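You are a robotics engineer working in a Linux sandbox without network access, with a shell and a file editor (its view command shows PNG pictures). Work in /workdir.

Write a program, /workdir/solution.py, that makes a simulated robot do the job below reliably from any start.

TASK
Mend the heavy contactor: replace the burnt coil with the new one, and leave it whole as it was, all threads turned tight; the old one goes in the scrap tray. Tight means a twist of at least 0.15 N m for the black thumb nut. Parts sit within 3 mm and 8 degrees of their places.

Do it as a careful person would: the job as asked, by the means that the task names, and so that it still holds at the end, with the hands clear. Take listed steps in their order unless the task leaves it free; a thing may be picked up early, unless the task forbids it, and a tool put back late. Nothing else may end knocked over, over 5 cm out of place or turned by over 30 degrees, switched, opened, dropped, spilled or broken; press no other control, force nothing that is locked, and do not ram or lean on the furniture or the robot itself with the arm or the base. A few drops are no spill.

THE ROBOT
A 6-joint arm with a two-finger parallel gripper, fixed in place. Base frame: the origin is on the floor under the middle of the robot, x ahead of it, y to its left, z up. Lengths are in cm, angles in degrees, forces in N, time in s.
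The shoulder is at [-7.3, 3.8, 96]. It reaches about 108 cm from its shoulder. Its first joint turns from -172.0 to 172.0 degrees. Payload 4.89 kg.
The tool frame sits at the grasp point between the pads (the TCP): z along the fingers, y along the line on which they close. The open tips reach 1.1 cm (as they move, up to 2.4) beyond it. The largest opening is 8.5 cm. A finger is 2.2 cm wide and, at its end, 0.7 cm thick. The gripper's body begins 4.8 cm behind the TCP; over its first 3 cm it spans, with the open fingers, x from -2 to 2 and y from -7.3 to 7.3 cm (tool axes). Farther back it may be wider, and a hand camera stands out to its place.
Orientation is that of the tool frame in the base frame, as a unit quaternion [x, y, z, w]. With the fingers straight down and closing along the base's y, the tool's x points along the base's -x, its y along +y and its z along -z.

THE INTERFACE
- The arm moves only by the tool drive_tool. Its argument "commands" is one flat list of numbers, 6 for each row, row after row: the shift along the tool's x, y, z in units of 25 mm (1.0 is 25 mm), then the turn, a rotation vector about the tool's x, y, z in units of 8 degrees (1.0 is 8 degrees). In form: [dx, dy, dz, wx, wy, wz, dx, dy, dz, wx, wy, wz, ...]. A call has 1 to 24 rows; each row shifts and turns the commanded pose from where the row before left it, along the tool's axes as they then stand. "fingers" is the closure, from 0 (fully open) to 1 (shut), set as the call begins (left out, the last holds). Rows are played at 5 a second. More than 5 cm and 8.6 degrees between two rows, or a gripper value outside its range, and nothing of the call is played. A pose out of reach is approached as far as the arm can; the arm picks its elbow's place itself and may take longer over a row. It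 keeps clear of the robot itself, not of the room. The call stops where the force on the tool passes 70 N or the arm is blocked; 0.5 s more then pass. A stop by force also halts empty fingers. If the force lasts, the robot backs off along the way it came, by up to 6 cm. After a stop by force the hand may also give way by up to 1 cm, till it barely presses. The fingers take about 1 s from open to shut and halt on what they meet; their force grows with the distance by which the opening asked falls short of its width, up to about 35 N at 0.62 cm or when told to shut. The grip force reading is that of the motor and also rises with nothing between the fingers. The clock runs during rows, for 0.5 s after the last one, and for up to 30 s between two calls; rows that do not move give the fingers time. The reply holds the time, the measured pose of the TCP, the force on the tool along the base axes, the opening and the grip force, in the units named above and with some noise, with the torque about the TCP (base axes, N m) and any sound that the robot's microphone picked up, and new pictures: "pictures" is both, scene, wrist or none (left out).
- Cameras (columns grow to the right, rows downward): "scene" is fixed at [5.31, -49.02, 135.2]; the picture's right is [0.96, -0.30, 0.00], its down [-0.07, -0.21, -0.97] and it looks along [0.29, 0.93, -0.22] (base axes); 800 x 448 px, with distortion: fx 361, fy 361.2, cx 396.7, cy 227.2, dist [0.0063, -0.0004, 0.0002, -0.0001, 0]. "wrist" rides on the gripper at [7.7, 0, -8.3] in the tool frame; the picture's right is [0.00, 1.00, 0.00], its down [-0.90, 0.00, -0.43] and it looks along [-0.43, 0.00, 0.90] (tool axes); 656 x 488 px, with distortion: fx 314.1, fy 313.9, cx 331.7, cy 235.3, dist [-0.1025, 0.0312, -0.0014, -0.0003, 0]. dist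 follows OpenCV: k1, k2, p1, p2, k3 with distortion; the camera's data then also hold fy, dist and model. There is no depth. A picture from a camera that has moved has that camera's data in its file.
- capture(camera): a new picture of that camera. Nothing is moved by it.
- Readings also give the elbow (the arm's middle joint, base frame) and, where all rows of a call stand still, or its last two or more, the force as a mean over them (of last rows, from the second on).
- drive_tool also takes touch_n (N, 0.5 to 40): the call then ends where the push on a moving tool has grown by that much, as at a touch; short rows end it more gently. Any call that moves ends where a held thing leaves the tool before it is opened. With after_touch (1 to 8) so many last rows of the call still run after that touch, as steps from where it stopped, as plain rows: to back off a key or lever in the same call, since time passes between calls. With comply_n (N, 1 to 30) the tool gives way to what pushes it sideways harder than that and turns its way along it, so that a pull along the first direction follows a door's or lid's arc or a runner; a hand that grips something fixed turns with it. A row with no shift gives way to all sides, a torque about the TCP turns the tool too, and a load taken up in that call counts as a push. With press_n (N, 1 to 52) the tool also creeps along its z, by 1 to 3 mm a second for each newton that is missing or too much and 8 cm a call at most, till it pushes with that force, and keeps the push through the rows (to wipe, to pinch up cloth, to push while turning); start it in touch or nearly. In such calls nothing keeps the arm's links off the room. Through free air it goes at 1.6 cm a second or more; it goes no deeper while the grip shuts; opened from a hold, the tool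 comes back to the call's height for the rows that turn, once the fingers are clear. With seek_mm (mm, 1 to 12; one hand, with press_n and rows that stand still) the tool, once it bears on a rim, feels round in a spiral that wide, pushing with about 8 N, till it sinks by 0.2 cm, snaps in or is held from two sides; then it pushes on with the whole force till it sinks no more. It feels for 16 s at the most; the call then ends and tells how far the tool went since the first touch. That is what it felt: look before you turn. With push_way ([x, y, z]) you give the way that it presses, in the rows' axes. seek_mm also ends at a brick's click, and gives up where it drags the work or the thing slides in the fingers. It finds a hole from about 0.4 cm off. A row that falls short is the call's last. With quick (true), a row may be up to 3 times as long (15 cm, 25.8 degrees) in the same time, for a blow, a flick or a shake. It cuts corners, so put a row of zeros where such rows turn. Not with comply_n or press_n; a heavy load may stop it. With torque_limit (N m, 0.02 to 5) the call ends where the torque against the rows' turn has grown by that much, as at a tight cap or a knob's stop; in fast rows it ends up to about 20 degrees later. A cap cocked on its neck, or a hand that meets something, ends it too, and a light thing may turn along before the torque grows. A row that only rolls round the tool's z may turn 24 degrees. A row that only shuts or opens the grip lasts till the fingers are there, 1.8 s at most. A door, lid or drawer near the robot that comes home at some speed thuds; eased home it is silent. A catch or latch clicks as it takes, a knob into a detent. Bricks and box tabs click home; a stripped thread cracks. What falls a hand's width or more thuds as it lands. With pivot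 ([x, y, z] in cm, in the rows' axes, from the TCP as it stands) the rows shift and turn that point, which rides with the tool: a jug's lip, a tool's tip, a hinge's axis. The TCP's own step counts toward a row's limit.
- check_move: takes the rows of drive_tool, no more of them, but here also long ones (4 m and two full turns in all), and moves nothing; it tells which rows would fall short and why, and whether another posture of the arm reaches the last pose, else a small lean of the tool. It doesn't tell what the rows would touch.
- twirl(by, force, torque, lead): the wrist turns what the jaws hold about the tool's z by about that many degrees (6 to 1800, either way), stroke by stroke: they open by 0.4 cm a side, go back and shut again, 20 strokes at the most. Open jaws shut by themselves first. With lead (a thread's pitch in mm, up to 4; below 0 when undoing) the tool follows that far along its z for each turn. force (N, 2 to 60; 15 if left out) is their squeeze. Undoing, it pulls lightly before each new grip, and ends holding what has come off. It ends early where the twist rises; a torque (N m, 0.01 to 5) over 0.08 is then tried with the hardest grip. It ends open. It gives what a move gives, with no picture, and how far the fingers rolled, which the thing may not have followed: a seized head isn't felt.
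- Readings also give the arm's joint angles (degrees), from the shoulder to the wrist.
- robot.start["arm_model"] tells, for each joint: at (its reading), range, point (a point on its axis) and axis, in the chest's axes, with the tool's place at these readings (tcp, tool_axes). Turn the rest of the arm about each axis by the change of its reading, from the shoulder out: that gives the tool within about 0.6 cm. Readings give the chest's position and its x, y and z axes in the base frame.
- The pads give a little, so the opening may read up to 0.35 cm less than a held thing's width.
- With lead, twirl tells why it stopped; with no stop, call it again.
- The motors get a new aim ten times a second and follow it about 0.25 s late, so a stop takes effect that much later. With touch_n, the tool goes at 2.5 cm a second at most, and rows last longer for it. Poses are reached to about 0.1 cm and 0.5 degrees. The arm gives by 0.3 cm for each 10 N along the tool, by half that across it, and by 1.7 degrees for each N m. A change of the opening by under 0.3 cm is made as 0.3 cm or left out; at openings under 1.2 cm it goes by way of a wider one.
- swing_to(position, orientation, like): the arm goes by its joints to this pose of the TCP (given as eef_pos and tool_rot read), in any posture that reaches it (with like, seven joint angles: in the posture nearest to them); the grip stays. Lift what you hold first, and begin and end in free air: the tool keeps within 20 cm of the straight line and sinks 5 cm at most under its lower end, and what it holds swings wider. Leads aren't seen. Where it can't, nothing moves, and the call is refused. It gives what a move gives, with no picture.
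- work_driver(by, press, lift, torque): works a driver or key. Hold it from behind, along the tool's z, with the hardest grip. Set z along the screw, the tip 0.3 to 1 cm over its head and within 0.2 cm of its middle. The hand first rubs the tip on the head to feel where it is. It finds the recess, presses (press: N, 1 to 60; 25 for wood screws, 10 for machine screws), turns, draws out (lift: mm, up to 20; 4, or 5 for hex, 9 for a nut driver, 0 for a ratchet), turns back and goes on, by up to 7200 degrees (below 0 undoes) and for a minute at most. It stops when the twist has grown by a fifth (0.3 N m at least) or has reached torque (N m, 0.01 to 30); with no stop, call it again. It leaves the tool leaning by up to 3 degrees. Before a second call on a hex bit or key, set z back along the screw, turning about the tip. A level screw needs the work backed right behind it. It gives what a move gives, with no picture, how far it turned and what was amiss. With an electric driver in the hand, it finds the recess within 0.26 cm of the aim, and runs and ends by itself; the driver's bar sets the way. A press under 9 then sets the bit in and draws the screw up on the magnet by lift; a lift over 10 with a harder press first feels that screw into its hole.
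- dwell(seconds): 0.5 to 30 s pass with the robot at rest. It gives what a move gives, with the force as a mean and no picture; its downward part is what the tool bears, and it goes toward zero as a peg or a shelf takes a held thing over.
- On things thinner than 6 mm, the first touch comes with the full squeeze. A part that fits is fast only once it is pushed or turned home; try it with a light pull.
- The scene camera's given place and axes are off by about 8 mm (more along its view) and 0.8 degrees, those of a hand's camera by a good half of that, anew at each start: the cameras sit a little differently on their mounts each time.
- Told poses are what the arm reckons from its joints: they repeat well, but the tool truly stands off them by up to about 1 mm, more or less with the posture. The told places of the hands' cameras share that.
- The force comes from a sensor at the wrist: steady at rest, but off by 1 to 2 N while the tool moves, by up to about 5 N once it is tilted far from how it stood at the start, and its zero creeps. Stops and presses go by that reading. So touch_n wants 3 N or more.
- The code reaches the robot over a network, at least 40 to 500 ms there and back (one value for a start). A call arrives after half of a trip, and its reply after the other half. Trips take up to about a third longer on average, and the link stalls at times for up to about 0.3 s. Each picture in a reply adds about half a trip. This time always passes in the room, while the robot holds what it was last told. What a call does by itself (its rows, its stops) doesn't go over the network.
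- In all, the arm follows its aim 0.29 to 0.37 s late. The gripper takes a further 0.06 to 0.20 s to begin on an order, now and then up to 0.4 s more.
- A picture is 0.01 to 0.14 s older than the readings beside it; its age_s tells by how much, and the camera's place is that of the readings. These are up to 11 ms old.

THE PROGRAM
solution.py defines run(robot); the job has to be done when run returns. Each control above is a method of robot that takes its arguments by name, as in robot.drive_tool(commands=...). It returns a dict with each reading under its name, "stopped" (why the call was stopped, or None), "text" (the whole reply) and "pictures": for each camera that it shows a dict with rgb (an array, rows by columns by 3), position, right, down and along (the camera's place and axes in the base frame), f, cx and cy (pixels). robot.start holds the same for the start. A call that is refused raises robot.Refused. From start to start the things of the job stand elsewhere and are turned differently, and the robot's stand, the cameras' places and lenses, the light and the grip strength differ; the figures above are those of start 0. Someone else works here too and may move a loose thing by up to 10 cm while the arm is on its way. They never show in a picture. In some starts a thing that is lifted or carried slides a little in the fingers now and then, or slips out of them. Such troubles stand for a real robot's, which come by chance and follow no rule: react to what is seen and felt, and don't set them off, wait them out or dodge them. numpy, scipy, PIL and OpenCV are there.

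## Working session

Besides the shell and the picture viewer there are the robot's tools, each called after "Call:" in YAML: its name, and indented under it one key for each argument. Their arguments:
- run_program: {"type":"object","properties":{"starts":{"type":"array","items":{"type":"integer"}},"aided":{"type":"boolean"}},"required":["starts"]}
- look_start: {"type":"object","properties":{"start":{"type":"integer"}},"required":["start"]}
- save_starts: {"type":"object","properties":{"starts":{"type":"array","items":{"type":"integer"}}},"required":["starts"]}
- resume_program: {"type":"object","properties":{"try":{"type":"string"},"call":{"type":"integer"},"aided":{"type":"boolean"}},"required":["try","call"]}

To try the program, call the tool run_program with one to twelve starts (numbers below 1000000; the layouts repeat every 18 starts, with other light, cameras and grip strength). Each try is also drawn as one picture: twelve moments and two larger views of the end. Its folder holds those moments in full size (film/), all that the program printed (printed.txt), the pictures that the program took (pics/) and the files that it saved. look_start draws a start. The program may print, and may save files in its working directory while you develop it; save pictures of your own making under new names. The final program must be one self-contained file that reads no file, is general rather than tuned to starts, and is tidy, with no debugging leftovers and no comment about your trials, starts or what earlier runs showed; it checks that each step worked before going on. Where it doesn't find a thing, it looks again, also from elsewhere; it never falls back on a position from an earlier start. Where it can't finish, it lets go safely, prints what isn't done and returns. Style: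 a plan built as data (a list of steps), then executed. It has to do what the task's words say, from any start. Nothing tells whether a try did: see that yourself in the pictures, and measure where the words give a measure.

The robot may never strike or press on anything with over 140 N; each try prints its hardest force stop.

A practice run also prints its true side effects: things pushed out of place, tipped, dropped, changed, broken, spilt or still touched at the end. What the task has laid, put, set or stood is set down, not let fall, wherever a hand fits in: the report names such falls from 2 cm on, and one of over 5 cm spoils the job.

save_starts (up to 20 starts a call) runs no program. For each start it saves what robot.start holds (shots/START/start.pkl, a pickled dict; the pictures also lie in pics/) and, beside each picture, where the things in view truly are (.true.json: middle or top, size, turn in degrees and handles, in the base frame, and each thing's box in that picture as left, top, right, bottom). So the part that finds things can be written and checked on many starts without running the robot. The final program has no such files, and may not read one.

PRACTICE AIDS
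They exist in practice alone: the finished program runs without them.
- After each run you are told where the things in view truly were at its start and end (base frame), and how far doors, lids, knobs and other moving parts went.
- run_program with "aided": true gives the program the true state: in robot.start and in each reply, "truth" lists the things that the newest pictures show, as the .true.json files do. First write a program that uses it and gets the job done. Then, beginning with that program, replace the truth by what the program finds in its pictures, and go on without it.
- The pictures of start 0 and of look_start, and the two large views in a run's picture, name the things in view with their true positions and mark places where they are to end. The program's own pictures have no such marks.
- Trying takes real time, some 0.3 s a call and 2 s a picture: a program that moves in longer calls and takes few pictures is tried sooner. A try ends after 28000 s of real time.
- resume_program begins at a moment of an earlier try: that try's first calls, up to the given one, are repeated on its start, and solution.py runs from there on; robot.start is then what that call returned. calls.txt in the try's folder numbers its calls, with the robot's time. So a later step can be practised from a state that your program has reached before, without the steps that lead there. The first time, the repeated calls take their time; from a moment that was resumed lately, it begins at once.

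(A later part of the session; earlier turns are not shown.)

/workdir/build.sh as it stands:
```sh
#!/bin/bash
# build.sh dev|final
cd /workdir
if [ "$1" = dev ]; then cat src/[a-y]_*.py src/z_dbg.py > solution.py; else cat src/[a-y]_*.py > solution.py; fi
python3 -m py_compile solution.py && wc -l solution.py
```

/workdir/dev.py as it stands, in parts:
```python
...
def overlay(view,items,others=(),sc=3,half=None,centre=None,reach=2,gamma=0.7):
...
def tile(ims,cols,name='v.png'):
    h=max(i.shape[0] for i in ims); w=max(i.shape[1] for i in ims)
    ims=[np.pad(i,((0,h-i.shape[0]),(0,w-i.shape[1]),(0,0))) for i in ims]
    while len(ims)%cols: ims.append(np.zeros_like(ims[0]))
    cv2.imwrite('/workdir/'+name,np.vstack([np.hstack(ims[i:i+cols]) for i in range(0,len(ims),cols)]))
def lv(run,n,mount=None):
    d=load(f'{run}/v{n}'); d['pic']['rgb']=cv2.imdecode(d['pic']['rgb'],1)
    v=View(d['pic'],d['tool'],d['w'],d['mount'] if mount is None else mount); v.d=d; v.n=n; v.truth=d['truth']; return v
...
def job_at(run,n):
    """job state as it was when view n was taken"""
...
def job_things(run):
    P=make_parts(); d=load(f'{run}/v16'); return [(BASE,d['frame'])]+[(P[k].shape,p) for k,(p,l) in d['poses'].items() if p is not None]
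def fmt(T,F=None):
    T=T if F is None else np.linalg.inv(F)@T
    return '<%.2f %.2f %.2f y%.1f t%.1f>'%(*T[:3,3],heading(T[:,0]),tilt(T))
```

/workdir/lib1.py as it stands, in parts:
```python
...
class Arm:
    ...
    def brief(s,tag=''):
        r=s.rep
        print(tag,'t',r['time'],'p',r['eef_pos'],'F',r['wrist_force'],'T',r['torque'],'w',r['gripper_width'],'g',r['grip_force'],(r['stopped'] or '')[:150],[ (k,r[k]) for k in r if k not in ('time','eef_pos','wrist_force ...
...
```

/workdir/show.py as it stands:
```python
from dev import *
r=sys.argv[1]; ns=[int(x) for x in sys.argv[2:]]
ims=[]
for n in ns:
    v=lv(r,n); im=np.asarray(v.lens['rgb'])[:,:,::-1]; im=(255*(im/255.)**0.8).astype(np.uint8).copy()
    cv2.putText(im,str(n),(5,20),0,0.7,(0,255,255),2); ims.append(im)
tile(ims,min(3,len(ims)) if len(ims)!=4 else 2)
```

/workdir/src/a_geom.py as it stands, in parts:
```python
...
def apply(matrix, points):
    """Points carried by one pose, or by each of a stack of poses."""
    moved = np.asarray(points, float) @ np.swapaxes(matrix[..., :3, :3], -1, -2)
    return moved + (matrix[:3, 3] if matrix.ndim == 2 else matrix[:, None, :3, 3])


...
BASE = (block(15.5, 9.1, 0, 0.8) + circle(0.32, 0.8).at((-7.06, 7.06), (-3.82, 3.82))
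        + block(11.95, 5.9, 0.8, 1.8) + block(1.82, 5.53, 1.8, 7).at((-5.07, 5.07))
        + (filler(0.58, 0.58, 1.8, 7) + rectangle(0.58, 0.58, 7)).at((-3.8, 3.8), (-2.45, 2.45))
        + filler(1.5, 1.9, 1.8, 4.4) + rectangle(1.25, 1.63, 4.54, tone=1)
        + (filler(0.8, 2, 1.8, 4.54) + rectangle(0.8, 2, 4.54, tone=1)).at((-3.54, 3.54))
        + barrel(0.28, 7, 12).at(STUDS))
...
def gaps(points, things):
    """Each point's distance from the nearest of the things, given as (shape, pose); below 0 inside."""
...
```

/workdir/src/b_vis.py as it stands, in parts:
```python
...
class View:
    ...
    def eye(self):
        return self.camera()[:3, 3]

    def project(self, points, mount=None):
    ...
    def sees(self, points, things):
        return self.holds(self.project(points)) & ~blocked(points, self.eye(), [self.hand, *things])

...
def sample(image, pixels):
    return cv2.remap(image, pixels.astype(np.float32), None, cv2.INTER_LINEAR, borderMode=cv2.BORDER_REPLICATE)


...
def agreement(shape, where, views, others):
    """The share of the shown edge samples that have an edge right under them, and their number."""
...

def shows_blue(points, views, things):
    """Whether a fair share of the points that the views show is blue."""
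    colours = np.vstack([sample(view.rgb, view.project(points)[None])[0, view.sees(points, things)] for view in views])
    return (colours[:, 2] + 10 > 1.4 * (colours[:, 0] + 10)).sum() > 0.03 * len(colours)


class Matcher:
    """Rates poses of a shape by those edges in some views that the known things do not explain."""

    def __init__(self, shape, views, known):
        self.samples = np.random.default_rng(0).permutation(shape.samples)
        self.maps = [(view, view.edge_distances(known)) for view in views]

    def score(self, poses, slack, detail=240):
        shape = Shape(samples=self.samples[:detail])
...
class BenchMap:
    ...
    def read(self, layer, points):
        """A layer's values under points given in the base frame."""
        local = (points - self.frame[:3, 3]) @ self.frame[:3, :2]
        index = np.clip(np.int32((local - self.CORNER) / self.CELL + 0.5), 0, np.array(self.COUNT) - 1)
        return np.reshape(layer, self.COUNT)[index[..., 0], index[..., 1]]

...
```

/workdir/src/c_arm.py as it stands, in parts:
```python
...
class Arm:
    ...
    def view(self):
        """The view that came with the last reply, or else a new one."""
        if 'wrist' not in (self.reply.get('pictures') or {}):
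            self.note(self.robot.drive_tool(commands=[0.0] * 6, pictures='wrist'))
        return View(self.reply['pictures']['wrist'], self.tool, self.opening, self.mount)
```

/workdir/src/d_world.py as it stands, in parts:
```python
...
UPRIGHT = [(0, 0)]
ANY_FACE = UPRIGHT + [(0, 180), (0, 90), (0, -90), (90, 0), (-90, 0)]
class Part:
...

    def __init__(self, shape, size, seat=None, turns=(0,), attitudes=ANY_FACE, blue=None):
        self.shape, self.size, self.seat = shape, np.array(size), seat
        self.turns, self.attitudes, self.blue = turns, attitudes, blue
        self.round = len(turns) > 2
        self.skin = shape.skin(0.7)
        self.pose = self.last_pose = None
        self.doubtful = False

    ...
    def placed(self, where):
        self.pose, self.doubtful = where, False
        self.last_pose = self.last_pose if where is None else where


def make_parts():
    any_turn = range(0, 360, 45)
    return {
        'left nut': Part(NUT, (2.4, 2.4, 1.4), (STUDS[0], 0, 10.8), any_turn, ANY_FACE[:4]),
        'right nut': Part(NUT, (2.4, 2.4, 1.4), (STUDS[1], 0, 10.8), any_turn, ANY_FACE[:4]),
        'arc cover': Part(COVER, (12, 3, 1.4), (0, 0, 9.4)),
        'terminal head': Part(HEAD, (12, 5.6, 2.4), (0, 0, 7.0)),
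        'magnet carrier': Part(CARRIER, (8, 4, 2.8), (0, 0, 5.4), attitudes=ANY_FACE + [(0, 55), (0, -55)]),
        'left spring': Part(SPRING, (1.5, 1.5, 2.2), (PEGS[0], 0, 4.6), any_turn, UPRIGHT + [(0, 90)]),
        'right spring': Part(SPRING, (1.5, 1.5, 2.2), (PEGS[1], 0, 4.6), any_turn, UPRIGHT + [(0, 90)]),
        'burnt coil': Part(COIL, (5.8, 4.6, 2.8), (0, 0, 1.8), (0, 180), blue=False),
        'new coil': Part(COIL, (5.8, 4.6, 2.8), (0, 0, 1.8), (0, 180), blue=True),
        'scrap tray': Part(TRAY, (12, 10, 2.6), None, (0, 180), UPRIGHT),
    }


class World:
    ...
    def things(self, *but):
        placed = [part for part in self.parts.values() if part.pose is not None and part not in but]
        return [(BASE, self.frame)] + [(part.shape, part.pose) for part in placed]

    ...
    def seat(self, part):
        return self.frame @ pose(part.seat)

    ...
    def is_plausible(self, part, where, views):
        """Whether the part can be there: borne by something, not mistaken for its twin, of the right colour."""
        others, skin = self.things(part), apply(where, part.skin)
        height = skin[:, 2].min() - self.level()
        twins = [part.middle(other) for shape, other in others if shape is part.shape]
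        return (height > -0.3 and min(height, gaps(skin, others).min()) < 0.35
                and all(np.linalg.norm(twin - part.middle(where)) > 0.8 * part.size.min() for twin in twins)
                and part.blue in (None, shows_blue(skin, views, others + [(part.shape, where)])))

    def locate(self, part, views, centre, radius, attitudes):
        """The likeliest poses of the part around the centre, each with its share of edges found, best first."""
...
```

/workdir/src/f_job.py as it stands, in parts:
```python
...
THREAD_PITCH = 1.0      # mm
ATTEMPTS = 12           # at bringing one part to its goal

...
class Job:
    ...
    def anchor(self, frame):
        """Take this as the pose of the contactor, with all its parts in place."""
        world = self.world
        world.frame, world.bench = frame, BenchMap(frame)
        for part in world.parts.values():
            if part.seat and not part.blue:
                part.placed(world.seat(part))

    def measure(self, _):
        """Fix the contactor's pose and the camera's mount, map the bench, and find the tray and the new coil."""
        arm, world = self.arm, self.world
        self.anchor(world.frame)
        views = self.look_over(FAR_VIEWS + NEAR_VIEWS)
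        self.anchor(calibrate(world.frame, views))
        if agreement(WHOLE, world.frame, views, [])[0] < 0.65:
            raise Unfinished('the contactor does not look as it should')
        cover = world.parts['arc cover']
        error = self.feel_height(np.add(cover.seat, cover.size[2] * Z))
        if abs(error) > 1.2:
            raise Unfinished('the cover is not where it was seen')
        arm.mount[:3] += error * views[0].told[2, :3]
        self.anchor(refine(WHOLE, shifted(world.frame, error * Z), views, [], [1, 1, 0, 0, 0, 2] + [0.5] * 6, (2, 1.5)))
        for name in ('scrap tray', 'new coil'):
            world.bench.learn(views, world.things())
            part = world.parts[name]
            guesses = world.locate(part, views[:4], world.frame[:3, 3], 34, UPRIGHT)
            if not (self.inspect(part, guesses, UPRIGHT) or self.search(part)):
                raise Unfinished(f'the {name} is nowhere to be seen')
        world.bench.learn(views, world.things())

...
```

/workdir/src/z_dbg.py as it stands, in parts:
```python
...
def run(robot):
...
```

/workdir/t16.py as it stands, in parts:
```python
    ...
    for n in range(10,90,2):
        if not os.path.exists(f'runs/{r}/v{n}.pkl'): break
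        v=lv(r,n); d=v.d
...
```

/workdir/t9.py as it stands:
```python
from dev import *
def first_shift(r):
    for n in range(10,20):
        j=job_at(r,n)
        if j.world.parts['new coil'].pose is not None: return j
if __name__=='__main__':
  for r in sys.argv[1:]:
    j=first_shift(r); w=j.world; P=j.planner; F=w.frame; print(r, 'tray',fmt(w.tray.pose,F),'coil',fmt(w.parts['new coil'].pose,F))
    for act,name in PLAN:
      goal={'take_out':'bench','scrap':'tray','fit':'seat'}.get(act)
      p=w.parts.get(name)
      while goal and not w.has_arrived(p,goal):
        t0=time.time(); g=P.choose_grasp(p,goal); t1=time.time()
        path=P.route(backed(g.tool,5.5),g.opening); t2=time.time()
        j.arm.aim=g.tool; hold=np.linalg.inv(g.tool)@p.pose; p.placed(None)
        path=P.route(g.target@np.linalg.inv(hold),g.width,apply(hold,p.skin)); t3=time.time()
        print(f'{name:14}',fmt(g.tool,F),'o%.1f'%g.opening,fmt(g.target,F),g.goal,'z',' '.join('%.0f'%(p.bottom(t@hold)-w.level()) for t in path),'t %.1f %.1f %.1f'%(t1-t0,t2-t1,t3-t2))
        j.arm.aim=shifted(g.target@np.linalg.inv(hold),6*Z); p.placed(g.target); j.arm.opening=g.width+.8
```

```bash
cd /workdir && python3 - <<'E'
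import re
s=open('src/b_vis.py').read()
a=s.index('def shows_blue'); b=s.index('class Matcher')
s=s[:a]+'''def pallor(points, views, things):
    """The usual ratio of blue to red at those of the points that the views show."""
    colours = np.vstack([sample(view.rgb, view.project(points)[None])[0, view.sees(points, things)] for view in views])
    return np.median((colours[:, 2] + 10) / (colours[:, 0] + 10)) if len(colours) else 0.5


'''+s[b:]
open('src/b_vis.py','w').write(s)
s=open('src/d_world.py').read()
s=s.replace("attitudes=ANY_FACE, blue=None):","attitudes=ANY_FACE, pallors=(0, np.inf)):")
s=s.replace("self.turns, self.attitudes, self.blue = turns, attitudes, blue","self.turns, self.attitudes, self.pallors = turns, attitudes, pallors")
s=s.replace("(0, 180), blue=False)","(0, 180), pallors=(0, 0.6))").replace("(0, 180), blue=True)","(0, 180), pallors=(0.4, np.inf))")
s=s.replace("and part.blue in (None, shows_blue(skin, views, others + [(part.shape, where)])))","and part.pallors[0] < pallor(skin, views, others + [(part.shape, where)]) < part.pallors[1])")
open('src/d_world.py','w').write(s)
s=open('src/f_job.py').read()
s=s.replace("""        for part in world.parts.values():
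            if part.seat and not part.blue:
""","""        for name, part in world.parts.items():
            if name not in LOOSE_AT_FIRST:
""").replace("for name in ('scrap tray', 'new coil'):","for name in LOOSE_AT_FIRST:")
s=s.replace("ATTEMPTS = 12 ","LOOSE_AT_FIRST = ('scrap tray', 'new coil')\nATTEMPTS = 12 ")
open('src/f_job.py','w').write(s)
E
cat > t17.py <<'E'
from tl import *
from t9 import first_shift
for r in sys.argv[1:]:
    j=first_shift(r); w=j.world; V=[lv(r,n,j.arm.mount) for n in range(0,14)]
    V=[v for v in V if v.d['frame'] is not None][:8]
    tr={k:w.parts[k].pose for k in LOOSE_AT_FIRST}
    for k in tr: w.parts[k].placed(None); w.parts[k].last_pose=None
    for k in tr:
        p=w.parts[k]; t=time.time(); res=w.locate(p,V[:4],w.frame[:3,3],34,UPRIGHT)
        print(r,k,'true',fmt(tr[k],w.frame),'%.1fs'%(time.time()-t),' '.join(fmt(T,w.frame)+'%.2f'%s for T,s in res[:2]),flush=True)
        p.placed(tr[k])
E
(python3 t17.py 011_start10{0,1,2,3,4,5} 010_start16 010_start2 > /tmp/a.txt &  python3 t17.py 011_start10{6,7,8,9} 011_start11{0,1} 010_start3 010_start9 > /tmp/b.txt; wait; cat /tmp/a.txt /tmp/b.txt)
```

```text
011_start100 scrap tray true <19.69 2.29 0.00 y-91.4 t0.0> 11.5s <19.69 2.31 0.00 y-91.4 t0.0>0.81 <19.69 2.31 0.00 y-91.4 t0.0>0.81
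011_start100 new coil true <-14.19 9.87 0.00 y-156.1 t0.0> 8.7s <-14.24 9.88 0.00 y-156.3 t0.0>0.83 <-14.24 9.88 0.00 y-156.3 t0.0>0.83
011_start101 scrap tray true <12.83 10.01 0.00 y26.1 t0.0> 10.4s <12.80 9.99 0.00 y26.2 t0.0>0.91 <12.80 9.99 0.00 y26.2 t0.0>0.91
011_start101 new coil true <-3.14 -10.03 0.00 y124.4 t0.0> 8.8s <-3.17 -10.01 0.00 y124.4 t0.0>0.91 <-3.17 -10.01 0.00 y124.4 t0.0>0.91
011_start102 scrap tray true <18.04 -6.48 0.00 y-180.0 t0.0> 10.5s <18.03 -6.50 0.00 y-179.9 t0.0>0.93 <18.03 -6.54 0.00 y-179.7 t0.0>0.90
011_start102 new coil true <26.26 10.47 0.00 y150.0 t0.0> 7.9s <26.26 10.46 0.00 y150.0 t0.0>0.92 <26.24 10.48 0.06 y150.0 t0.5>0.93
011_start103 scrap tray true <15.89 -2.41 0.00 y-135.3 t0.0> 9.8s <15.94 -2.38 0.00 y-135.3 t0.0>0.80 <15.94 -2.38 0.00 y44.7 t0.0>0.80
011_start103 new coil true <9.61 12.65 0.00 y76.8 t0.0> 7.8s <9.62 12.64 0.00 y76.9 t0.0>0.73 <9.78 12.80 0.09 y77.0 t4.7>0.80
011_start104 scrap tray true <2.01 12.02 0.00 y177.4 t0.0> 8.8s <2.01 11.99 0.00 y177.4 t0.0>0.92 <2.01 11.99 0.00 y177.4 t0.0>0.92
011_start104 new coil true <20.23 1.86 0.00 y-131.4 t0.0> 8.5s <20.28 1.87 0.00 y48.5 t0.0>0.90 <20.28 1.87 0.00 y-131.5 t0.0>0.90
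011_start105 scrap tray true <18.03 -6.51 0.00 y-180.0 t0.0> 9.7s <18.01 -6.52 0.00 y-179.9 t0.0>0.75 <18.01 -6.51 0.00 y-180.0 t0.0>0.75
011_start105 new coil true <17.41 5.41 0.00 y131.7 t0.0> 8.2s <17.45 5.42 0.00 y131.8 t0.0>0.77 <17.45 5.42 0.00 y131.8 t0.0>0.77
010_start16 scrap tray true <17.95 -6.47 0.00 y-180.0 t0.0> 10.2s <17.98 -6.47 0.00 y-179.9 t0.0>0.89 <17.97 -6.47 -0.00 y-179.9 t0.2>0.89
010_start16 new coil true <5.34 10.25 0.00 y134.7 t0.0> 8.5s <5.35 10.27 0.00 y134.7 t0.0>0.88 <5.35 10.27 0.00 y134.7 t0.0>0.88
010_start2 scrap tray true <18.01 -6.49 0.00 y180.0 t0.0> 9.8s <17.98 -6.49 0.00 y-180.0 t0.0>0.87 <17.97 -6.50 0.01 y180.0 t0.3>0.86
010_start2 new coil true <10.90 8.89 0.00 y100.0 t0.0> 8.6s <10.90 8.89 0.00 y99.9 t0.0>0.85 <10.90 8.89 0.00 y99.9 t0.0>0.85
011_start106 scrap tray true <18.01 -6.56 0.00 y180.0 t0.0> 11.0s <18.00 -6.46 0.00 y-179.9 t0.0>0.92 <18.00 -6.46 0.00 y-179.9 t0.0>0.92
011_start106 new coil true <5.39 10.22 0.00 y134.7 t0.0> 7.9s <5.36 10.29 0.00 y134.8 t0.0>0.87 <5.35 10.29 0.04 y134.8 t0.3>0.87
011_start107 scrap tray true <18.00 -6.51 0.00 y-180.0 t0.0> 11.1s <18.01 -6.50 0.00 y-180.0 t0.0>0.83 <18.01 -6.50 0.00 y-180.0 t0.0>0.82
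011_start107 new coil true <19.81 11.19 0.00 y140.9 t0.0> 8.5s <19.81 11.18 0.00 y140.7 t0.0>0.83 <19.81 11.18 0.00 y140.7 t0.0>0.83
011_start108 scrap tray true <18.05 -6.43 0.00 y-180.0 t0.0> 11.6s <18.00 -6.49 0.00 y-179.9 t0.0>0.76 <18.00 -6.50 0.00 y-179.9 t0.0>0.75
011_start108 new coil true <-3.73 -13.80 0.00 y177.0 t0.0> 7.8s <-3.77 -13.79 0.00 y177.1 t0.0>0.77 <-3.82 -13.90 0.01 y177.0 t2.8>0.80
011_start109 scrap tray true <18.00 -6.47 0.00 y-180.0 t0.0> 10.6s <17.98 -6.50 0.00 y-179.9 t0.0>0.79 <17.96 -6.52 0.01 y-179.9 t0.6>0.78
011_start109 new coil true <2.10 13.05 0.00 y166.2 t0.0> 7.5s <2.09 13.02 0.00 y166.1 t0.0>0.78 <3.06 18.16 0.00 y-104.0 t0.0>0.33
011_start110 scrap tray true <18.01 -6.46 0.00 y-180.0 t0.0> 9.7s <18.00 -6.49 0.00 y-179.9 t0.0>0.83 <17.98 -6.50 0.03 y-180.0 t0.4>0.82
011_start110 new coil true <10.90 8.90 0.00 y99.9 t0.0> 7.6s <10.92 8.89 0.00 y100.0 t0.0>0.87 <10.92 8.89 0.00 y-80.0 t0.0>0.86
011_start111 scrap tray true <18.04 -6.50 0.00 y-180.0 t0.0> 10.6s <18.00 -6.52 0.00 y180.0 t0.0>0.83 <18.01 -6.52 0.00 y179.9 t0.0>0.83
011_start111 new coil true <8.85 10.44 0.00 y69.2 t0.0> 7.8s <8.83 10.39 0.00 y69.2 t0.0>0.82 <8.85 10.45 0.00 y69.0 t0.0>0.80
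010_start3 scrap tray true <17.95 -6.48 0.00 y179.9 t0.0> 11.0s <17.98 -6.49 0.00 y-179.9 t0.0>0.83 <17.98 -6.49 0.00 y-180.0 t0.0>0.83
010_start3 new coil true <8.82 10.46 0.00 y69.2 t0.0> 8.2s <8.82 10.43 0.00 y69.4 t0.0>0.86 <8.82 10.43 0.00 y69.4 t0.0>0.86
010_start9 scrap tray true <17.98 -6.50 0.00 y179.8 t0.0> 10.6s <17.99 -6.51 0.00 y-179.9 t0.0>0.79 <17.99 -6.51 0.00 y-179.9 t0.0>0.78
010_start9 new coil true <3.12 11.17 0.00 y-153.0 t0.0> 7.6s <3.10 11.14 0.00 y-153.1 t0.0>0.82 <3.09 11.14 0.00 y-153.1 t0.0>0.82
```

```bash
cd /workdir && ./build.sh dev && ls cfg.json extra.py 2>&1; cat > brief.sh <<'E'
#!/bin/bash
# brief.sh run...: only the unusual lines
for r in "$@"; do echo "=== $r"; grep -E '>> (search|put_aside)|! |= False|feel_down False|Traceback|Error|locate|inspect' runs/$r/log.txt | grep -vE 'come off its thread|torque asked' | awk '$1>130' | cut -c1-${W:-170}; done
E
```

```text
1517 solution.py
ls: cannot access 'cfg.json': No such file or directory
ls: cannot access 'extra.py': No such file or directory
```

Call:
run_program:
  starts: [200,201,202,203]
  aided: true

```text
start 200: the program ran to its end; ended at 743 s after 96 calls; force stops 0; side effects: none; picture: runs/012_start200/film.png
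truly, at the start (base frame, cm): new coil middle [82.9, 8.1, 75.7], turned -170.0 degrees; terminal head middle [74.0, 19.0, 82.2], turned -90.0 degrees; arc cover middle [74.0, 19.0, 84.1], turned -90.0 degrees; black thumb nut middle [74.0, 24.1, 85.5], turned -90.0 degrees; black thumb nut middle [74.0, 13.9, 85.5], turned -90.0 degrees; burnt coil middle [74.0, 19.0, 77.5], turned -90.0 degrees; scrap tray top [67.5, 1.0, 74.4], turned 90.0 degrees
truly, at the end (base frame, cm): new coil middle [82.9, 8.1, 75.7], turned -170.0 degrees; magnet carrier middle [74.0, 19.0, 80.8], turned -90.0 degrees; terminal head middle [63.1, 19.0, 75.2], turned -90.0 degrees; arc cover middle [85.0, 20.0, 74.7], turned -90.0 degrees; black thumb nut middle [77.0, 3.0, 74.7], turned -107.0 degrees; burnt coil middle [74.0, 19.0, 77.5], turned -90.0 degrees; scrap tray top [67.5, 1.0, 74.4], turned 90.0 degrees; scrap tray middle [67.5, 1.0, 75.3], turned -90.0 degrees; grey lead middle [69.4, -16.1, 74.3]; grey plug middle [82.2, -13.7, 74.6], turned -90.0 degrees; grey plug middle [82.2, -18.5, 74.6], turned -90.0 degrees; contactor leaflet middle [103.5, 13.3, 87.3], turned -79.0 degrees; red lead middle [69.4, -26.3, 74.3]; red plug middle [82.2, -23.9, 74.6], turned -90.0 degrees; red plug middle [82.2, -28.7, 74.6], turned -90.0 degrees
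Stopped at "take_out magnet carrier": the part is nowhere to be seen.
Not done: take_out magnet carrier; take_out left spring; take_out right spring; scrap burnt coil; fit new coil; fit right spring; fit left spring; fit magnet carrier; fit terminal head; fit arc cover; fit right nut; tighten right nut; fit left nut; tighten left nut; check contactor

start 201: the program ran to its end; ended at 1148 s after 177 calls; force stops 0; side effects: none; picture: runs/012_start201/film.png
truly, at the start (base frame, cm): new coil middle [87.9, 31.5, 75.7], turned 24.0 degrees; return spring middle [72.8, 31.8, 79.7], turned -45.0 degrees; return spring middle [75.7, 29.0, 79.7], turned -45.0 degrees; magnet carrier middle [74.2, 30.4, 80.8], turned -45.0 degrees; terminal head middle [74.2, 30.4, 82.2], turned -45.0 degrees; arc cover middle [74.2, 30.4, 84.1], turned -45.0 degrees; black thumb nut middle [70.6, 34.0, 85.5], turned -45.0 degrees; black thumb nut middle [77.9, 26.8, 85.5], turned -45.0 degrees; burnt coil middle [74.2, 30.4, 77.5], turned -45.0 degrees; scrap tray top [82.4, 13.1, 74.4], turned 135.0 degrees
truly, at the end (base frame, cm): new coil middle [74.2, 30.4, 77.5], turned -45.0 degrees; return spring middle [72.8, 31.8, 79.7], turned -45.0 degrees; return spring middle [75.6, 29.0, 79.7], turned -45.0 degrees; magnet carrier middle [74.3, 30.4, 80.8], turned -45.0 degrees; terminal head middle [74.2, 30.3, 82.2], turned -45.0 degrees; arc cover middle [74.2, 30.4, 84.1], turned -45.0 degrees; black thumb nut middle [70.6, 34.0, 85.5], turned 131.0 degrees; black thumb nut middle [77.9, 26.8, 85.5], turned -41.0 degrees; burnt coil middle [82.4, 13.0, 76.1], turned -45.0 degrees; scrap tray top [82.4, 13.1, 74.4], turned 135.0 degrees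; scrap tray middle [82.4, 13.1, 75.3], turned -45.0 degrees; contactor leaflet middle [102.6, 42.7, 87.3], turned -53.0 degrees; switch cam middle [56.4, 70.6, 74.6], turned -45.0 degrees
The coil is replaced and the contactor is whole and tight again.

start 202: the program ran to its end; ended at 1177 s after 176 calls; force stops 0; side effects: none; picture: runs/012_start202/film.png
truly, at the start (base frame, cm): new coil middle [82.7, 45.7, 75.7], turned 122.0 degrees; magnet carrier middle [67.2, 44.5, 80.8], turned -45.0 degrees; terminal head middle [67.2, 44.5, 82.2], turned -45.0 degrees; arc cover middle [67.2, 44.5, 84.1], turned -45.0 degrees; black thumb nut middle [63.6, 48.2, 85.5], turned -45.0 degrees; black thumb nut middle [70.8, 40.9, 85.5], turned -45.0 degrees; burnt coil middle [67.2, 44.5, 77.5], turned -45.0 degrees; scrap tray top [75.3, 27.2, 74.4], turned 135.0 degrees
truly, at the end (base frame, cm): new coil middle [67.2, 44.6, 77.5], turned 135.0 degrees; magnet carrier middle [67.2, 44.5, 80.8], turned -45.0 degrees; terminal head middle [67.2, 44.5, 82.2], turned -45.0 degrees; arc cover middle [67.2, 44.5, 84.1], turned -45.0 degrees; black thumb nut middle [63.6, 48.2, 85.5], turned 140.0 degrees; black thumb nut middle [70.8, 40.9, 85.5], turned 144.0 degrees; burnt coil middle [75.3, 27.2, 76.1], turned -45.0 degrees; scrap tray top [75.3, 27.2, 74.4], turned 135.0 degrees; scrap tray middle [75.3, 27.2, 75.3], turned -45.0 degrees; contactor leaflet middle [97.4, 59.5, 87.3], turned -51.0 degrees; switch cam middle [49.4, 84.7, 74.6], turned -45.0 degrees
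The coil is replaced and the contactor is whole and tight again.

start 203: the program ran to its end; ended at 1179 s after 177 calls; force stops 0; side effects: none; picture: runs/012_start203/film.png
truly, at the start (base frame, cm): new coil middle [81.0, 39.0, 75.7], turned -109.0 degrees; return spring middle [68.6, 43.1, 79.7], turned -45.0 degrees; terminal head middle [67.2, 44.5, 82.2], turned -45.0 degrees; arc cover middle [67.2, 44.5, 84.1], turned -45.0 degrees; black thumb nut middle [63.6, 48.2, 85.5], turned -45.0 degrees; black thumb nut middle [70.8, 40.9, 85.5], turned -45.0 degrees; burnt coil middle [67.2, 44.5, 77.5], turned -45.0 degrees; scrap tray top [75.3, 27.2, 74.4], turned 135.0 degrees; scrap tray middle [75.3, 27.2, 75.3], turned -45.0 degrees; grey lead middle [88.7, 16.5, 74.3]; red lead middle [95.9, 9.3, 74.3]
truly, at the end (base frame, cm): new coil middle [67.2, 44.6, 77.5], turned -45.0 degrees; terminal head middle [67.2, 44.6, 82.2], turned -45.0 degrees; arc cover middle [67.2, 44.6, 84.1], turned -45.0 degrees; black thumb nut middle [63.6, 48.2, 85.5], turned 144.0 degrees; black thumb nut middle [70.8, 40.9, 85.5], turned 137.0 degrees; burnt coil middle [75.3, 27.3, 76.1], turned -45.0 degrees; scrap tray top [75.3, 27.2, 74.4], turned 135.0 degrees; scrap tray middle [75.3, 27.2, 75.3], turned -45.0 degrees; contactor leaflet middle [91.0, 59.1, 87.3], turned -57.0 degrees; switch cam middle [49.4, 84.7, 74.6], turned -45.0 degrees
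The coil is replaced and the contactor is whole and tight again.
```

```bash
cd /workdir; cat runs/012_start200/log.txt | cut -c1-200 | tail -60; ./brief.sh 012_start20{1,2,3}
```

```text
  293.5    choose_grasp right nut bench = Grasp(<5.10 0.00 13.44 y0 t180> w2.4 o4.0 -> <16.00 3.00 0.00 y0 t0> bench) 
  298.2    fit_level right nut <5.10 0.00 10.80 y0 t0> [v15] = [<5.09 -0.03 10.80 y0 t0> 0.84] 
  301.9    fit_level right nut <5.09 -0.03 10.80 y0 t0> [v16] = [<5.07 -0.04 10.80 y0 t0> 0.60] 
  366.5      twirl -780.0 5 <5.07 -0.01 13.71 y60 t179> w 3.6
  428.6      twirl -720.0 5 <5.10 -0.05 13.97 y60 t179> w 3.6
  487.6    ! call 36 it has come off its thread and is still held <5.11 0.00 14.72 y60 t180> w 2.4
  487.6      twirl -720.0 5 <5.11 0.00 14.72 y60 t180> w 2.4
  489.8    unscrew = True 
  489.8    pick right nut = True 
  493.0    carry <16.00 3.00 0.00 y0 t0> = True 
  496.4      feel_down True short 0.08 slide 0.00 xy [0.01 0.04] F [0.3, -0.1, 0.4] w 2.32
  496.4    set_down <16.00 3.00 0.00 y0 t0> bench = True 
  499.2    fit_level right nut <15.97 3.01 0.00 y0 t0> [v17] = [<15.95 2.98 0.00 y0 t0> 0.99] 
  499.2 >> take_out arc cover
  499.2    shift arc cover <0.00 0.00 9.40 y0 t0> bench call 42
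  499.2    choose_grasp arc cover bench = Grasp(<0.00 0.00 12.00 y-0 t180> w3.0 o4.6 -> <-1.00 11.00 0.00 y0 t0> bench) 
  503.9    fit_level arc cover <0.00 0.00 9.40 y0 t0> [v18] = [<-0.01 -0.04 9.40 y-0 t0> 0.90] 
  508.0    fit_level arc cover <-0.01 -0.04 9.40 y-0 t0> [v19] = [<-0.05 -0.00 9.40 y-0 t0> 0.82] 
  510.3    pick arc cover = True 
  513.2    carry <-1.00 11.00 0.00 y0 t0> = True 
  516.9      feel_down True short 0.00 slide 0.00 xy [ 0.03 -0.  ] F [-0.1, 0.0, -0.2] w 3.01
  516.9    set_down <-1.00 11.00 0.00 y0 t0> bench = True 
  519.9    fit_level arc cover <-1.00 11.03 0.00 y0 t0> [v20] = [<-1.00 11.05 0.00 y-0 t0> 0.90] 
  519.9 >> take_out terminal head
  519.9    shift terminal head <0.00 0.00 7.00 y0 t0> bench call 50
  519.9    choose_grasp terminal head bench = Grasp(<0.00 0.00 9.22 y-0 t180> w5.6 o7.2 -> <0.00 -11.00 0.00 y0 t0> bench) 
  524.3    fit_level terminal head <0.00 0.00 7.00 y0 t0> [v21] = [<-0.02 -0.02 7.00 y0 t0> 0.92] 
  528.1    fit_level terminal head <-0.02 -0.02 7.00 y0 t0> [v22] = [<-0.01 -0.00 7.00 y-0 t0> 0.72] 
  529.9    pick terminal head = True 
  533.0    carry <0.00 -11.00 0.00 y0 t0> = True 
  536.4      feel_down True short -0.00 slide 0.00 xy [0.04 0.04] F [-0.5, 0.1, -1.7] w 5.6
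  536.4    set_down <0.00 -11.00 0.00 y0 t0> bench = True 
  539.2    fit_level terminal head <-0.04 -10.95 0.00 y0 t0> [v23] = [<-0.06 -10.94 0.00 y-0 t0> 0.93] 
  539.2 >> take_out magnet carrier
  539.2    shift magnet carrier <0.00 0.00 5.40 y0 t0> bench call 58
  539.2    choose_grasp magnet carrier bench = Grasp(<0.00 0.00 8.04 y-0 t180> w4.0 o5.6 -> <-13.00 -10.00 0.00 y0 t0> bench) 
  543.2    fit_level magnet carrier <0.00 0.00 5.40 y0 t0> [v24] = [<-0.01 0.02 5.40 y-0 t0> 0.68] 
  547.3    fit_level magnet carrier <-0.01 0.02 5.40 y-0 t0> [v25] = [<-0.06 -0.02 5.40 y-0 t0> 0.73] 
  549.6    pick magnet carrier = True 
  551.0    ! call 63 stopped in row 5: the held thing left the tool <0.00 -0.02 16.14 y-0 t180> w 3.12
  551.0    carry <-13.00 -10.00 0.00 y0 t0> = False 
  551.0 >> put_aside
  553.8 >> search magnet carrier
  561.6    locate magnet carrier [v26 v27] = [[<0.01 0.01 5.40 y-1 t0> 0.55] [<0.02 -0.05 5.50 y-0 t1> 0.58]] (6.7s)
  575.6    locate magnet carrier [v28 v29] = [[<-4.00 -1.59 14.77 y7 t142> 0.40] [<-0.06 0.06 9.33 y179 t178> 0.36]] (3.3s)
  575.6    inspect magnet carrier = False (3.5s)
  592.6    locate magnet carrier [v30 v31 v32] = [[<15.61 -10.17 3.84 y-75 t88> 0.40] [<15.73 -13.15 4.56 y-28 t92> 0.37]] (15.4s)
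  619.6    locate magnet carrier [v33 v34] = [[<16.38 -17.95 5.05 y34 t118> 0.32] [<14.81 -13.24 4.28 y-169 t91> 0.32]] (2.9s)
  632.5    locate magnet carrier [v35 v36] = [[<17.44 -10.30 3.76 y-0 t89> 0.36] [<17.43 -13.02 3.94 y0 t90> 0.32]] (3.2s)
  632.5    inspect magnet carrier = False (6.6s)
  651.6    locate magnet carrier [v37 v38 v39] = [] (16.0s)
  651.6    inspect magnet carrier = False 
  678.9    locate magnet carrier [v40 v41] = [[<-20.23 11.08 2.95 y92 t105> 0.49] [<-23.12 10.90 2.17 y93 t75> 0.33]] (9.8s)
  694.9    locate magnet carrier [v42 v43] = [[<-18.68 10.59 1.48 y91 t65> 0.54] [<-20.19 10.05 1.43 y-90 t74> 0.35]] (2.1s)
  694.9    inspect magnet carrier = False (2.3s)
  708.7    locate magnet carrier [v44 v45] = [[<15.25 -5.85 2.58 y-68 t60> 0.39]] (11.2s)
  738.1    locate magnet carrier [v46 v47] = [[<16.02 -8.20 3.47 y-151 t66> 0.40] [<15.89 -7.31 5.45 y-26 t66> 0.31]] (3.2s)
  738.1    inspect magnet carrier = False (3.5s)
  738.1    search magnet carrier = False (76.2s)
  742.6 END frame [74.02 19.01 74.01] -90.0 mount [ 0.14  0.19 -0.35  0.15 -0.03 -0.4 ]
=== 012_start201
=== 012_start202
=== 012_start203
```

```bash
cd /workdir && python3 show.py 012_start200 24 26 27 28 29 30
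```

```text
(no output)
```

View /workdir/v.png

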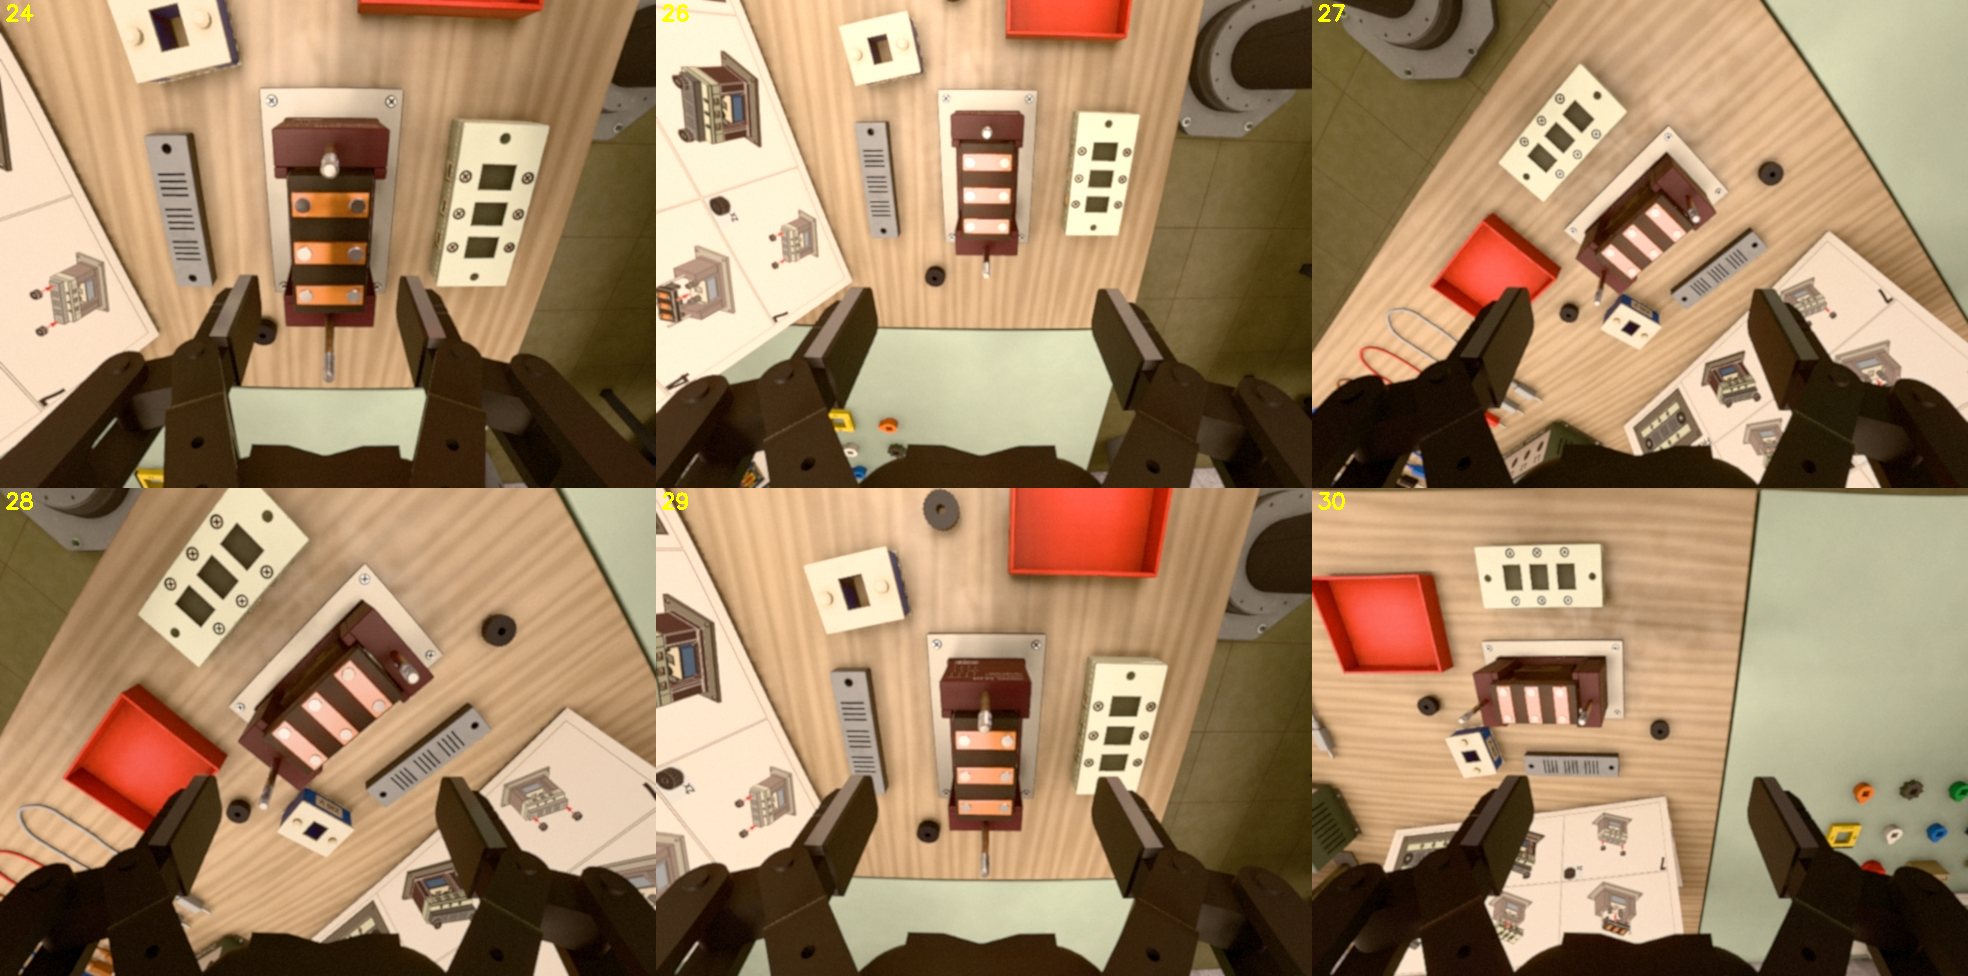

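```bash
cd /workdir && cat > t18.py <<'E'
from dev import *
r='012_start200'; j=job_at(r,29); w=j.world; p=w.parts['magnet carrier']; V=[lv(r,n,j.arm.mount) for n in (24,25,28,29)]
T=w.seat(p); ims=[]
for v in V:
    print(agreement(p.shape,T,[v],w.things(p)))
    ims.append(overlay(v,[(p.shape,T)],w.things(p),sc=3,half=(100,100)))
r='012_start201'; j=job_at(r,40); w=j.world; p=w.parts['magnet carrier']
for n in range(24,60):
    v=lv(r,n); T=v.d['poses']['magnet carrier'][0]
    if T is not None and T[2,3]<75:
        a=agreement(p.shape,T,[v],w.things(p))
        if a[1]>200 and len(ims)<6 and np.linalg.norm(v.eye()-T[:3,3])<25: print(n,a); ims.append(overlay(v,[(p.shape,T)],w.things(p),sc=3,half=(100,100)))
tile(ims,3)
E
python3 t18.py
```

```text
(np.float64(0.6720330905264005), 373)
(np.float64(0.5443460537749092), 365)
(np.float64(0.6248204898102008), 432)
(np.float64(0.5425999056065425), 365)
34 (np.float64(0.8497498890190404), 315)
41 (np.float64(0.8901920500864163), 429)
```

View /workdir/v.png

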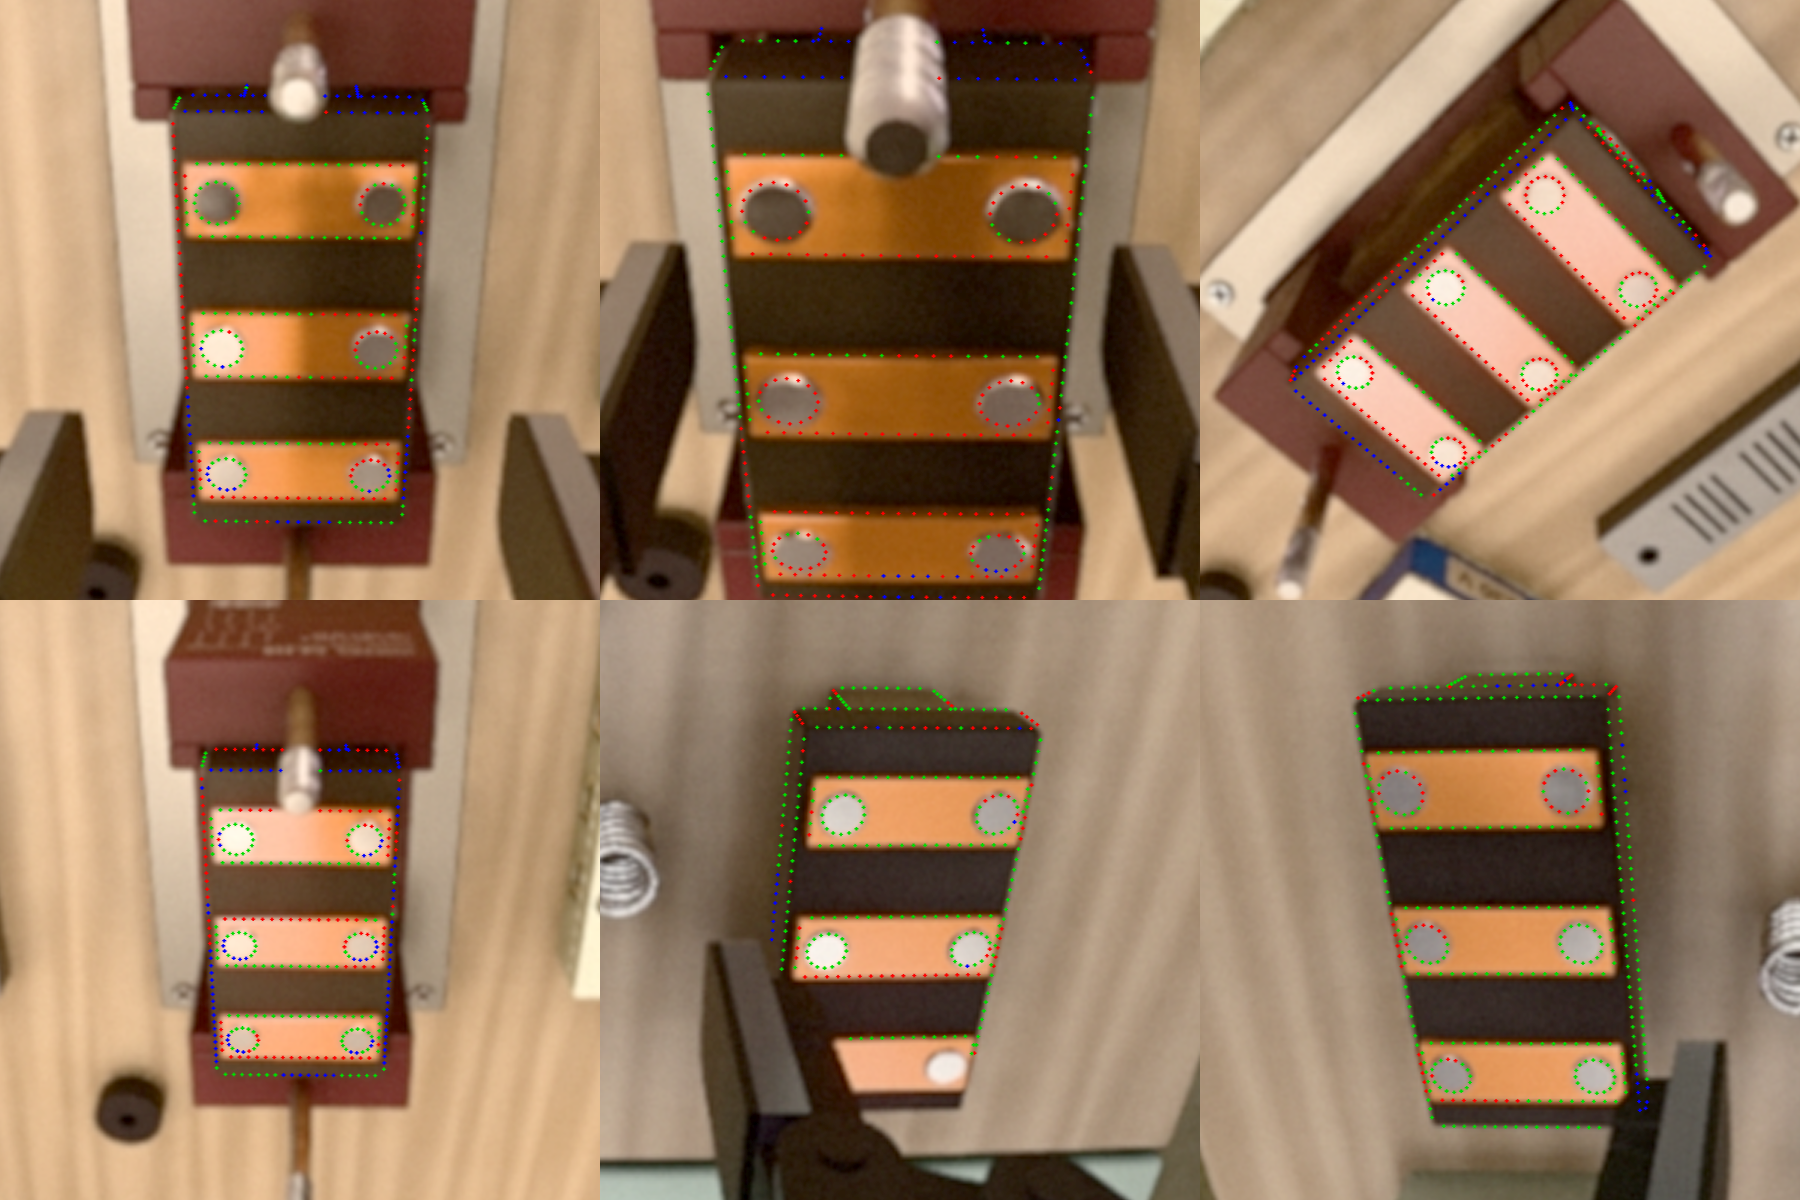

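```bash
cd /workdir && cat > t19.py <<'E'
from dev import *
import os
P=make_parts(); R={}
for r in sorted(glob.glob('runs/01[012]_*')):
    r=r[5:]; j=job_at(r,16); w=j.world; b=w.bench; pts=apply(w.frame,b.cells)
    W=[]
    for n in range(1,9):
        v=lv(r,n,j.arm.mount); th=job_things(r); gap=gaps(pts+0.3*Z,th); s=v.sees(pts,th)&(gap>2)&(gap<5)&(b.to_rim.ravel()>1)
        if s.sum()>50: W.append(np.median(np.log(sample(v.rgb,v.project(pts)[None])[0,s]+8),axis=0))
    wood=np.median(W,0)
    for n in range(10,95,1):
        if not os.path.exists(f'runs/{r}/v{n}.pkl'): break
        v=lv(r,n); d=v.d
        if d['load']: continue
        th=[(BASE,d['frame'])]+[(P[k].shape,p) for k,(p,l) in d['poses'].items() if p is not None]
        for k,p in P.items():
            T=d['poses'][k][0]
            if T is None or not 12<np.linalg.norm(T[:3,3]-v.eye())<35: continue
            q=apply(T,p.skin); s=v.sees(q,th)
            if s.sum()<0.2*len(q): continue
            c=np.log(sample(v.rgb,v.project(q)[None])[0,s]+8)-wood
            R.setdefault((k.replace('left ','').replace('right ',''),T[2,3]>75),[]).append([*np.percentile(c[:,1],[25,50,75]),np.median(c[:,2]-c[:,0])])
for k in sorted(R):
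    a=np.array(R[k]); print(k,len(a),*[f'{nm}'+str(np.percentile(a[:,i],[1,5,50,95,99]).round(2)) for i,nm in enumerate(['q25','q50','q75','b-r'])])
E
timeout 570 python3 t19.py
```

```text
('arc cover', np.False_) 403 q25[-1.57 -1.37 -0.93 -0.54 -0.39] q50[-0.99 -0.77 -0.43 -0.22 -0.15] q75[-0.62 -0.48 -0.16 -0.04  0.  ] b-r[-0.08  0.02  0.22  0.34  0.36]
('arc cover', np.True_) 278 q25[-1.16 -0.98 -0.7  -0.39 -0.26] q50[-0.73 -0.63 -0.37 -0.2  -0.15] q75[-0.46 -0.38 -0.2  -0.07  0.02] b-r[0.16 0.2  0.31 0.36 0.37]
('burnt coil', np.False_) 96 q25[-2.67 -2.54 -1.96 -1.49 -1.44] q50[-2.06 -1.96 -1.45 -1.05 -1.  ] q75[-1.34 -1.17 -0.93 -0.72 -0.62] b-r[-1.48 -1.36 -1.04 -0.8  -0.66]
('burnt coil', np.True_) 21 q25[-2.26 -2.26 -2.01 -1.77 -1.71] q50[-1.77 -1.75 -1.41 -1.18 -1.18] q75[-1.41 -1.27 -1.04 -0.66 -0.65] b-r[-0.88 -0.8  -0.64 -0.47 -0.45]
('magnet carrier', np.False_) 143 q25[-2.26 -2.18 -1.62 -1.25 -1.  ] q50[-1.96 -1.72 -1.19 -0.81 -0.71] q75[-1.22 -1.09 -0.66 -0.41 -0.32] b-r[-1.01 -0.84 -0.56 -0.28 -0.21]
('magnet carrier', np.True_) 83 q25[-2.45 -2.33 -1.87 -0.32 -0.22] q50[-2.05 -1.74 -1.34  0.24  0.28] q75[-1.56 -1.17 -0.66  0.39  0.43] b-r[-0.64 -0.6  -0.4   0.28  0.29]
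('new coil', np.False_) 236 q25[-1.12 -0.92 -0.53 -0.31 -0.2 ] q50[-0.69 -0.51 -0.18  0.12  0.2 ] q75[-0.23 -0.13  0.23  0.39  0.46] b-r[0.04 0.11 0.18 0.23 0.25]
('new coil', np.True_) 33 q25[-2.39 -1.76 -1.04 -0.56 -0.44] q50[-1.63 -0.96 -0.37 -0.09 -0.06] q75[-0.91 -0.37  0.01  0.34  0.39] b-r[-0.14 -0.02  0.17  0.19  0.19]
('nut', np.False_) 658 q25[-2.85 -2.5  -1.71 -1.04 -0.78] q50[-2.71 -2.39 -1.58 -0.95 -0.69] q75[-2.32 -2.05 -1.26 -0.75 -0.32] b-r[-0.27 -0.2   0.01  0.21  0.28]
('nut', np.True_) 268 q25[-2.73 -2.59 -1.83 -1.17 -0.95] q50[-2.56 -2.43 -1.59 -1.1  -0.76] q75[-2.21 -2.07 -1.31 -0.72 -0.41] b-r[-0.25 -0.12  0.13  0.35  0.4 ]
('scrap tray', np.False_) 265 q25[-2.31 -2.16 -1.7  -1.25 -1.13] q50[-1.82 -1.67 -1.3  -0.99 -0.92] q75[-1.51 -1.35 -1.01 -0.75 -0.65] b-r[-1.97 -1.92 -1.54 -1.06 -0.88]
('spring', np.False_) 185 q25[-1.55 -1.3  -0.59 -0.36 -0.29] q50[-1.12 -0.81 -0.35 -0.15 -0.09] q75[-0.71 -0.46 -0.13  0.04  0.07] b-r[-0.17 -0.11  0.12  0.2   0.23]
('spring', np.True_) 204 q25[-2.02 -1.75 -0.97 -0.4  -0.09] q50[-1.48 -1.13 -0.39  0.02  0.18] q75[-1.14 -0.58 -0.11  0.12  0.24] b-r[-0.85 -0.55  0.15  0.26  0.28]
('terminal head', np.False_) 331 q25[-1.03 -0.84 -0.57 -0.21 -0.04] q50[-0.58 -0.41 -0.08  0.19  0.26] q75[0.05 0.1  0.36 0.47 0.53] b-r[-0.04 -0.01  0.12  0.22  0.27]
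('terminal head', np.True_) 295 q25[-1.23 -0.7  -0.19  0.06  0.13] q50[-0.45 -0.26  0.01  0.2   0.25] q75[-0.09 -0.    0.18  0.34  0.42] b-r[0.01 0.1  0.2  0.27 0.29]
```

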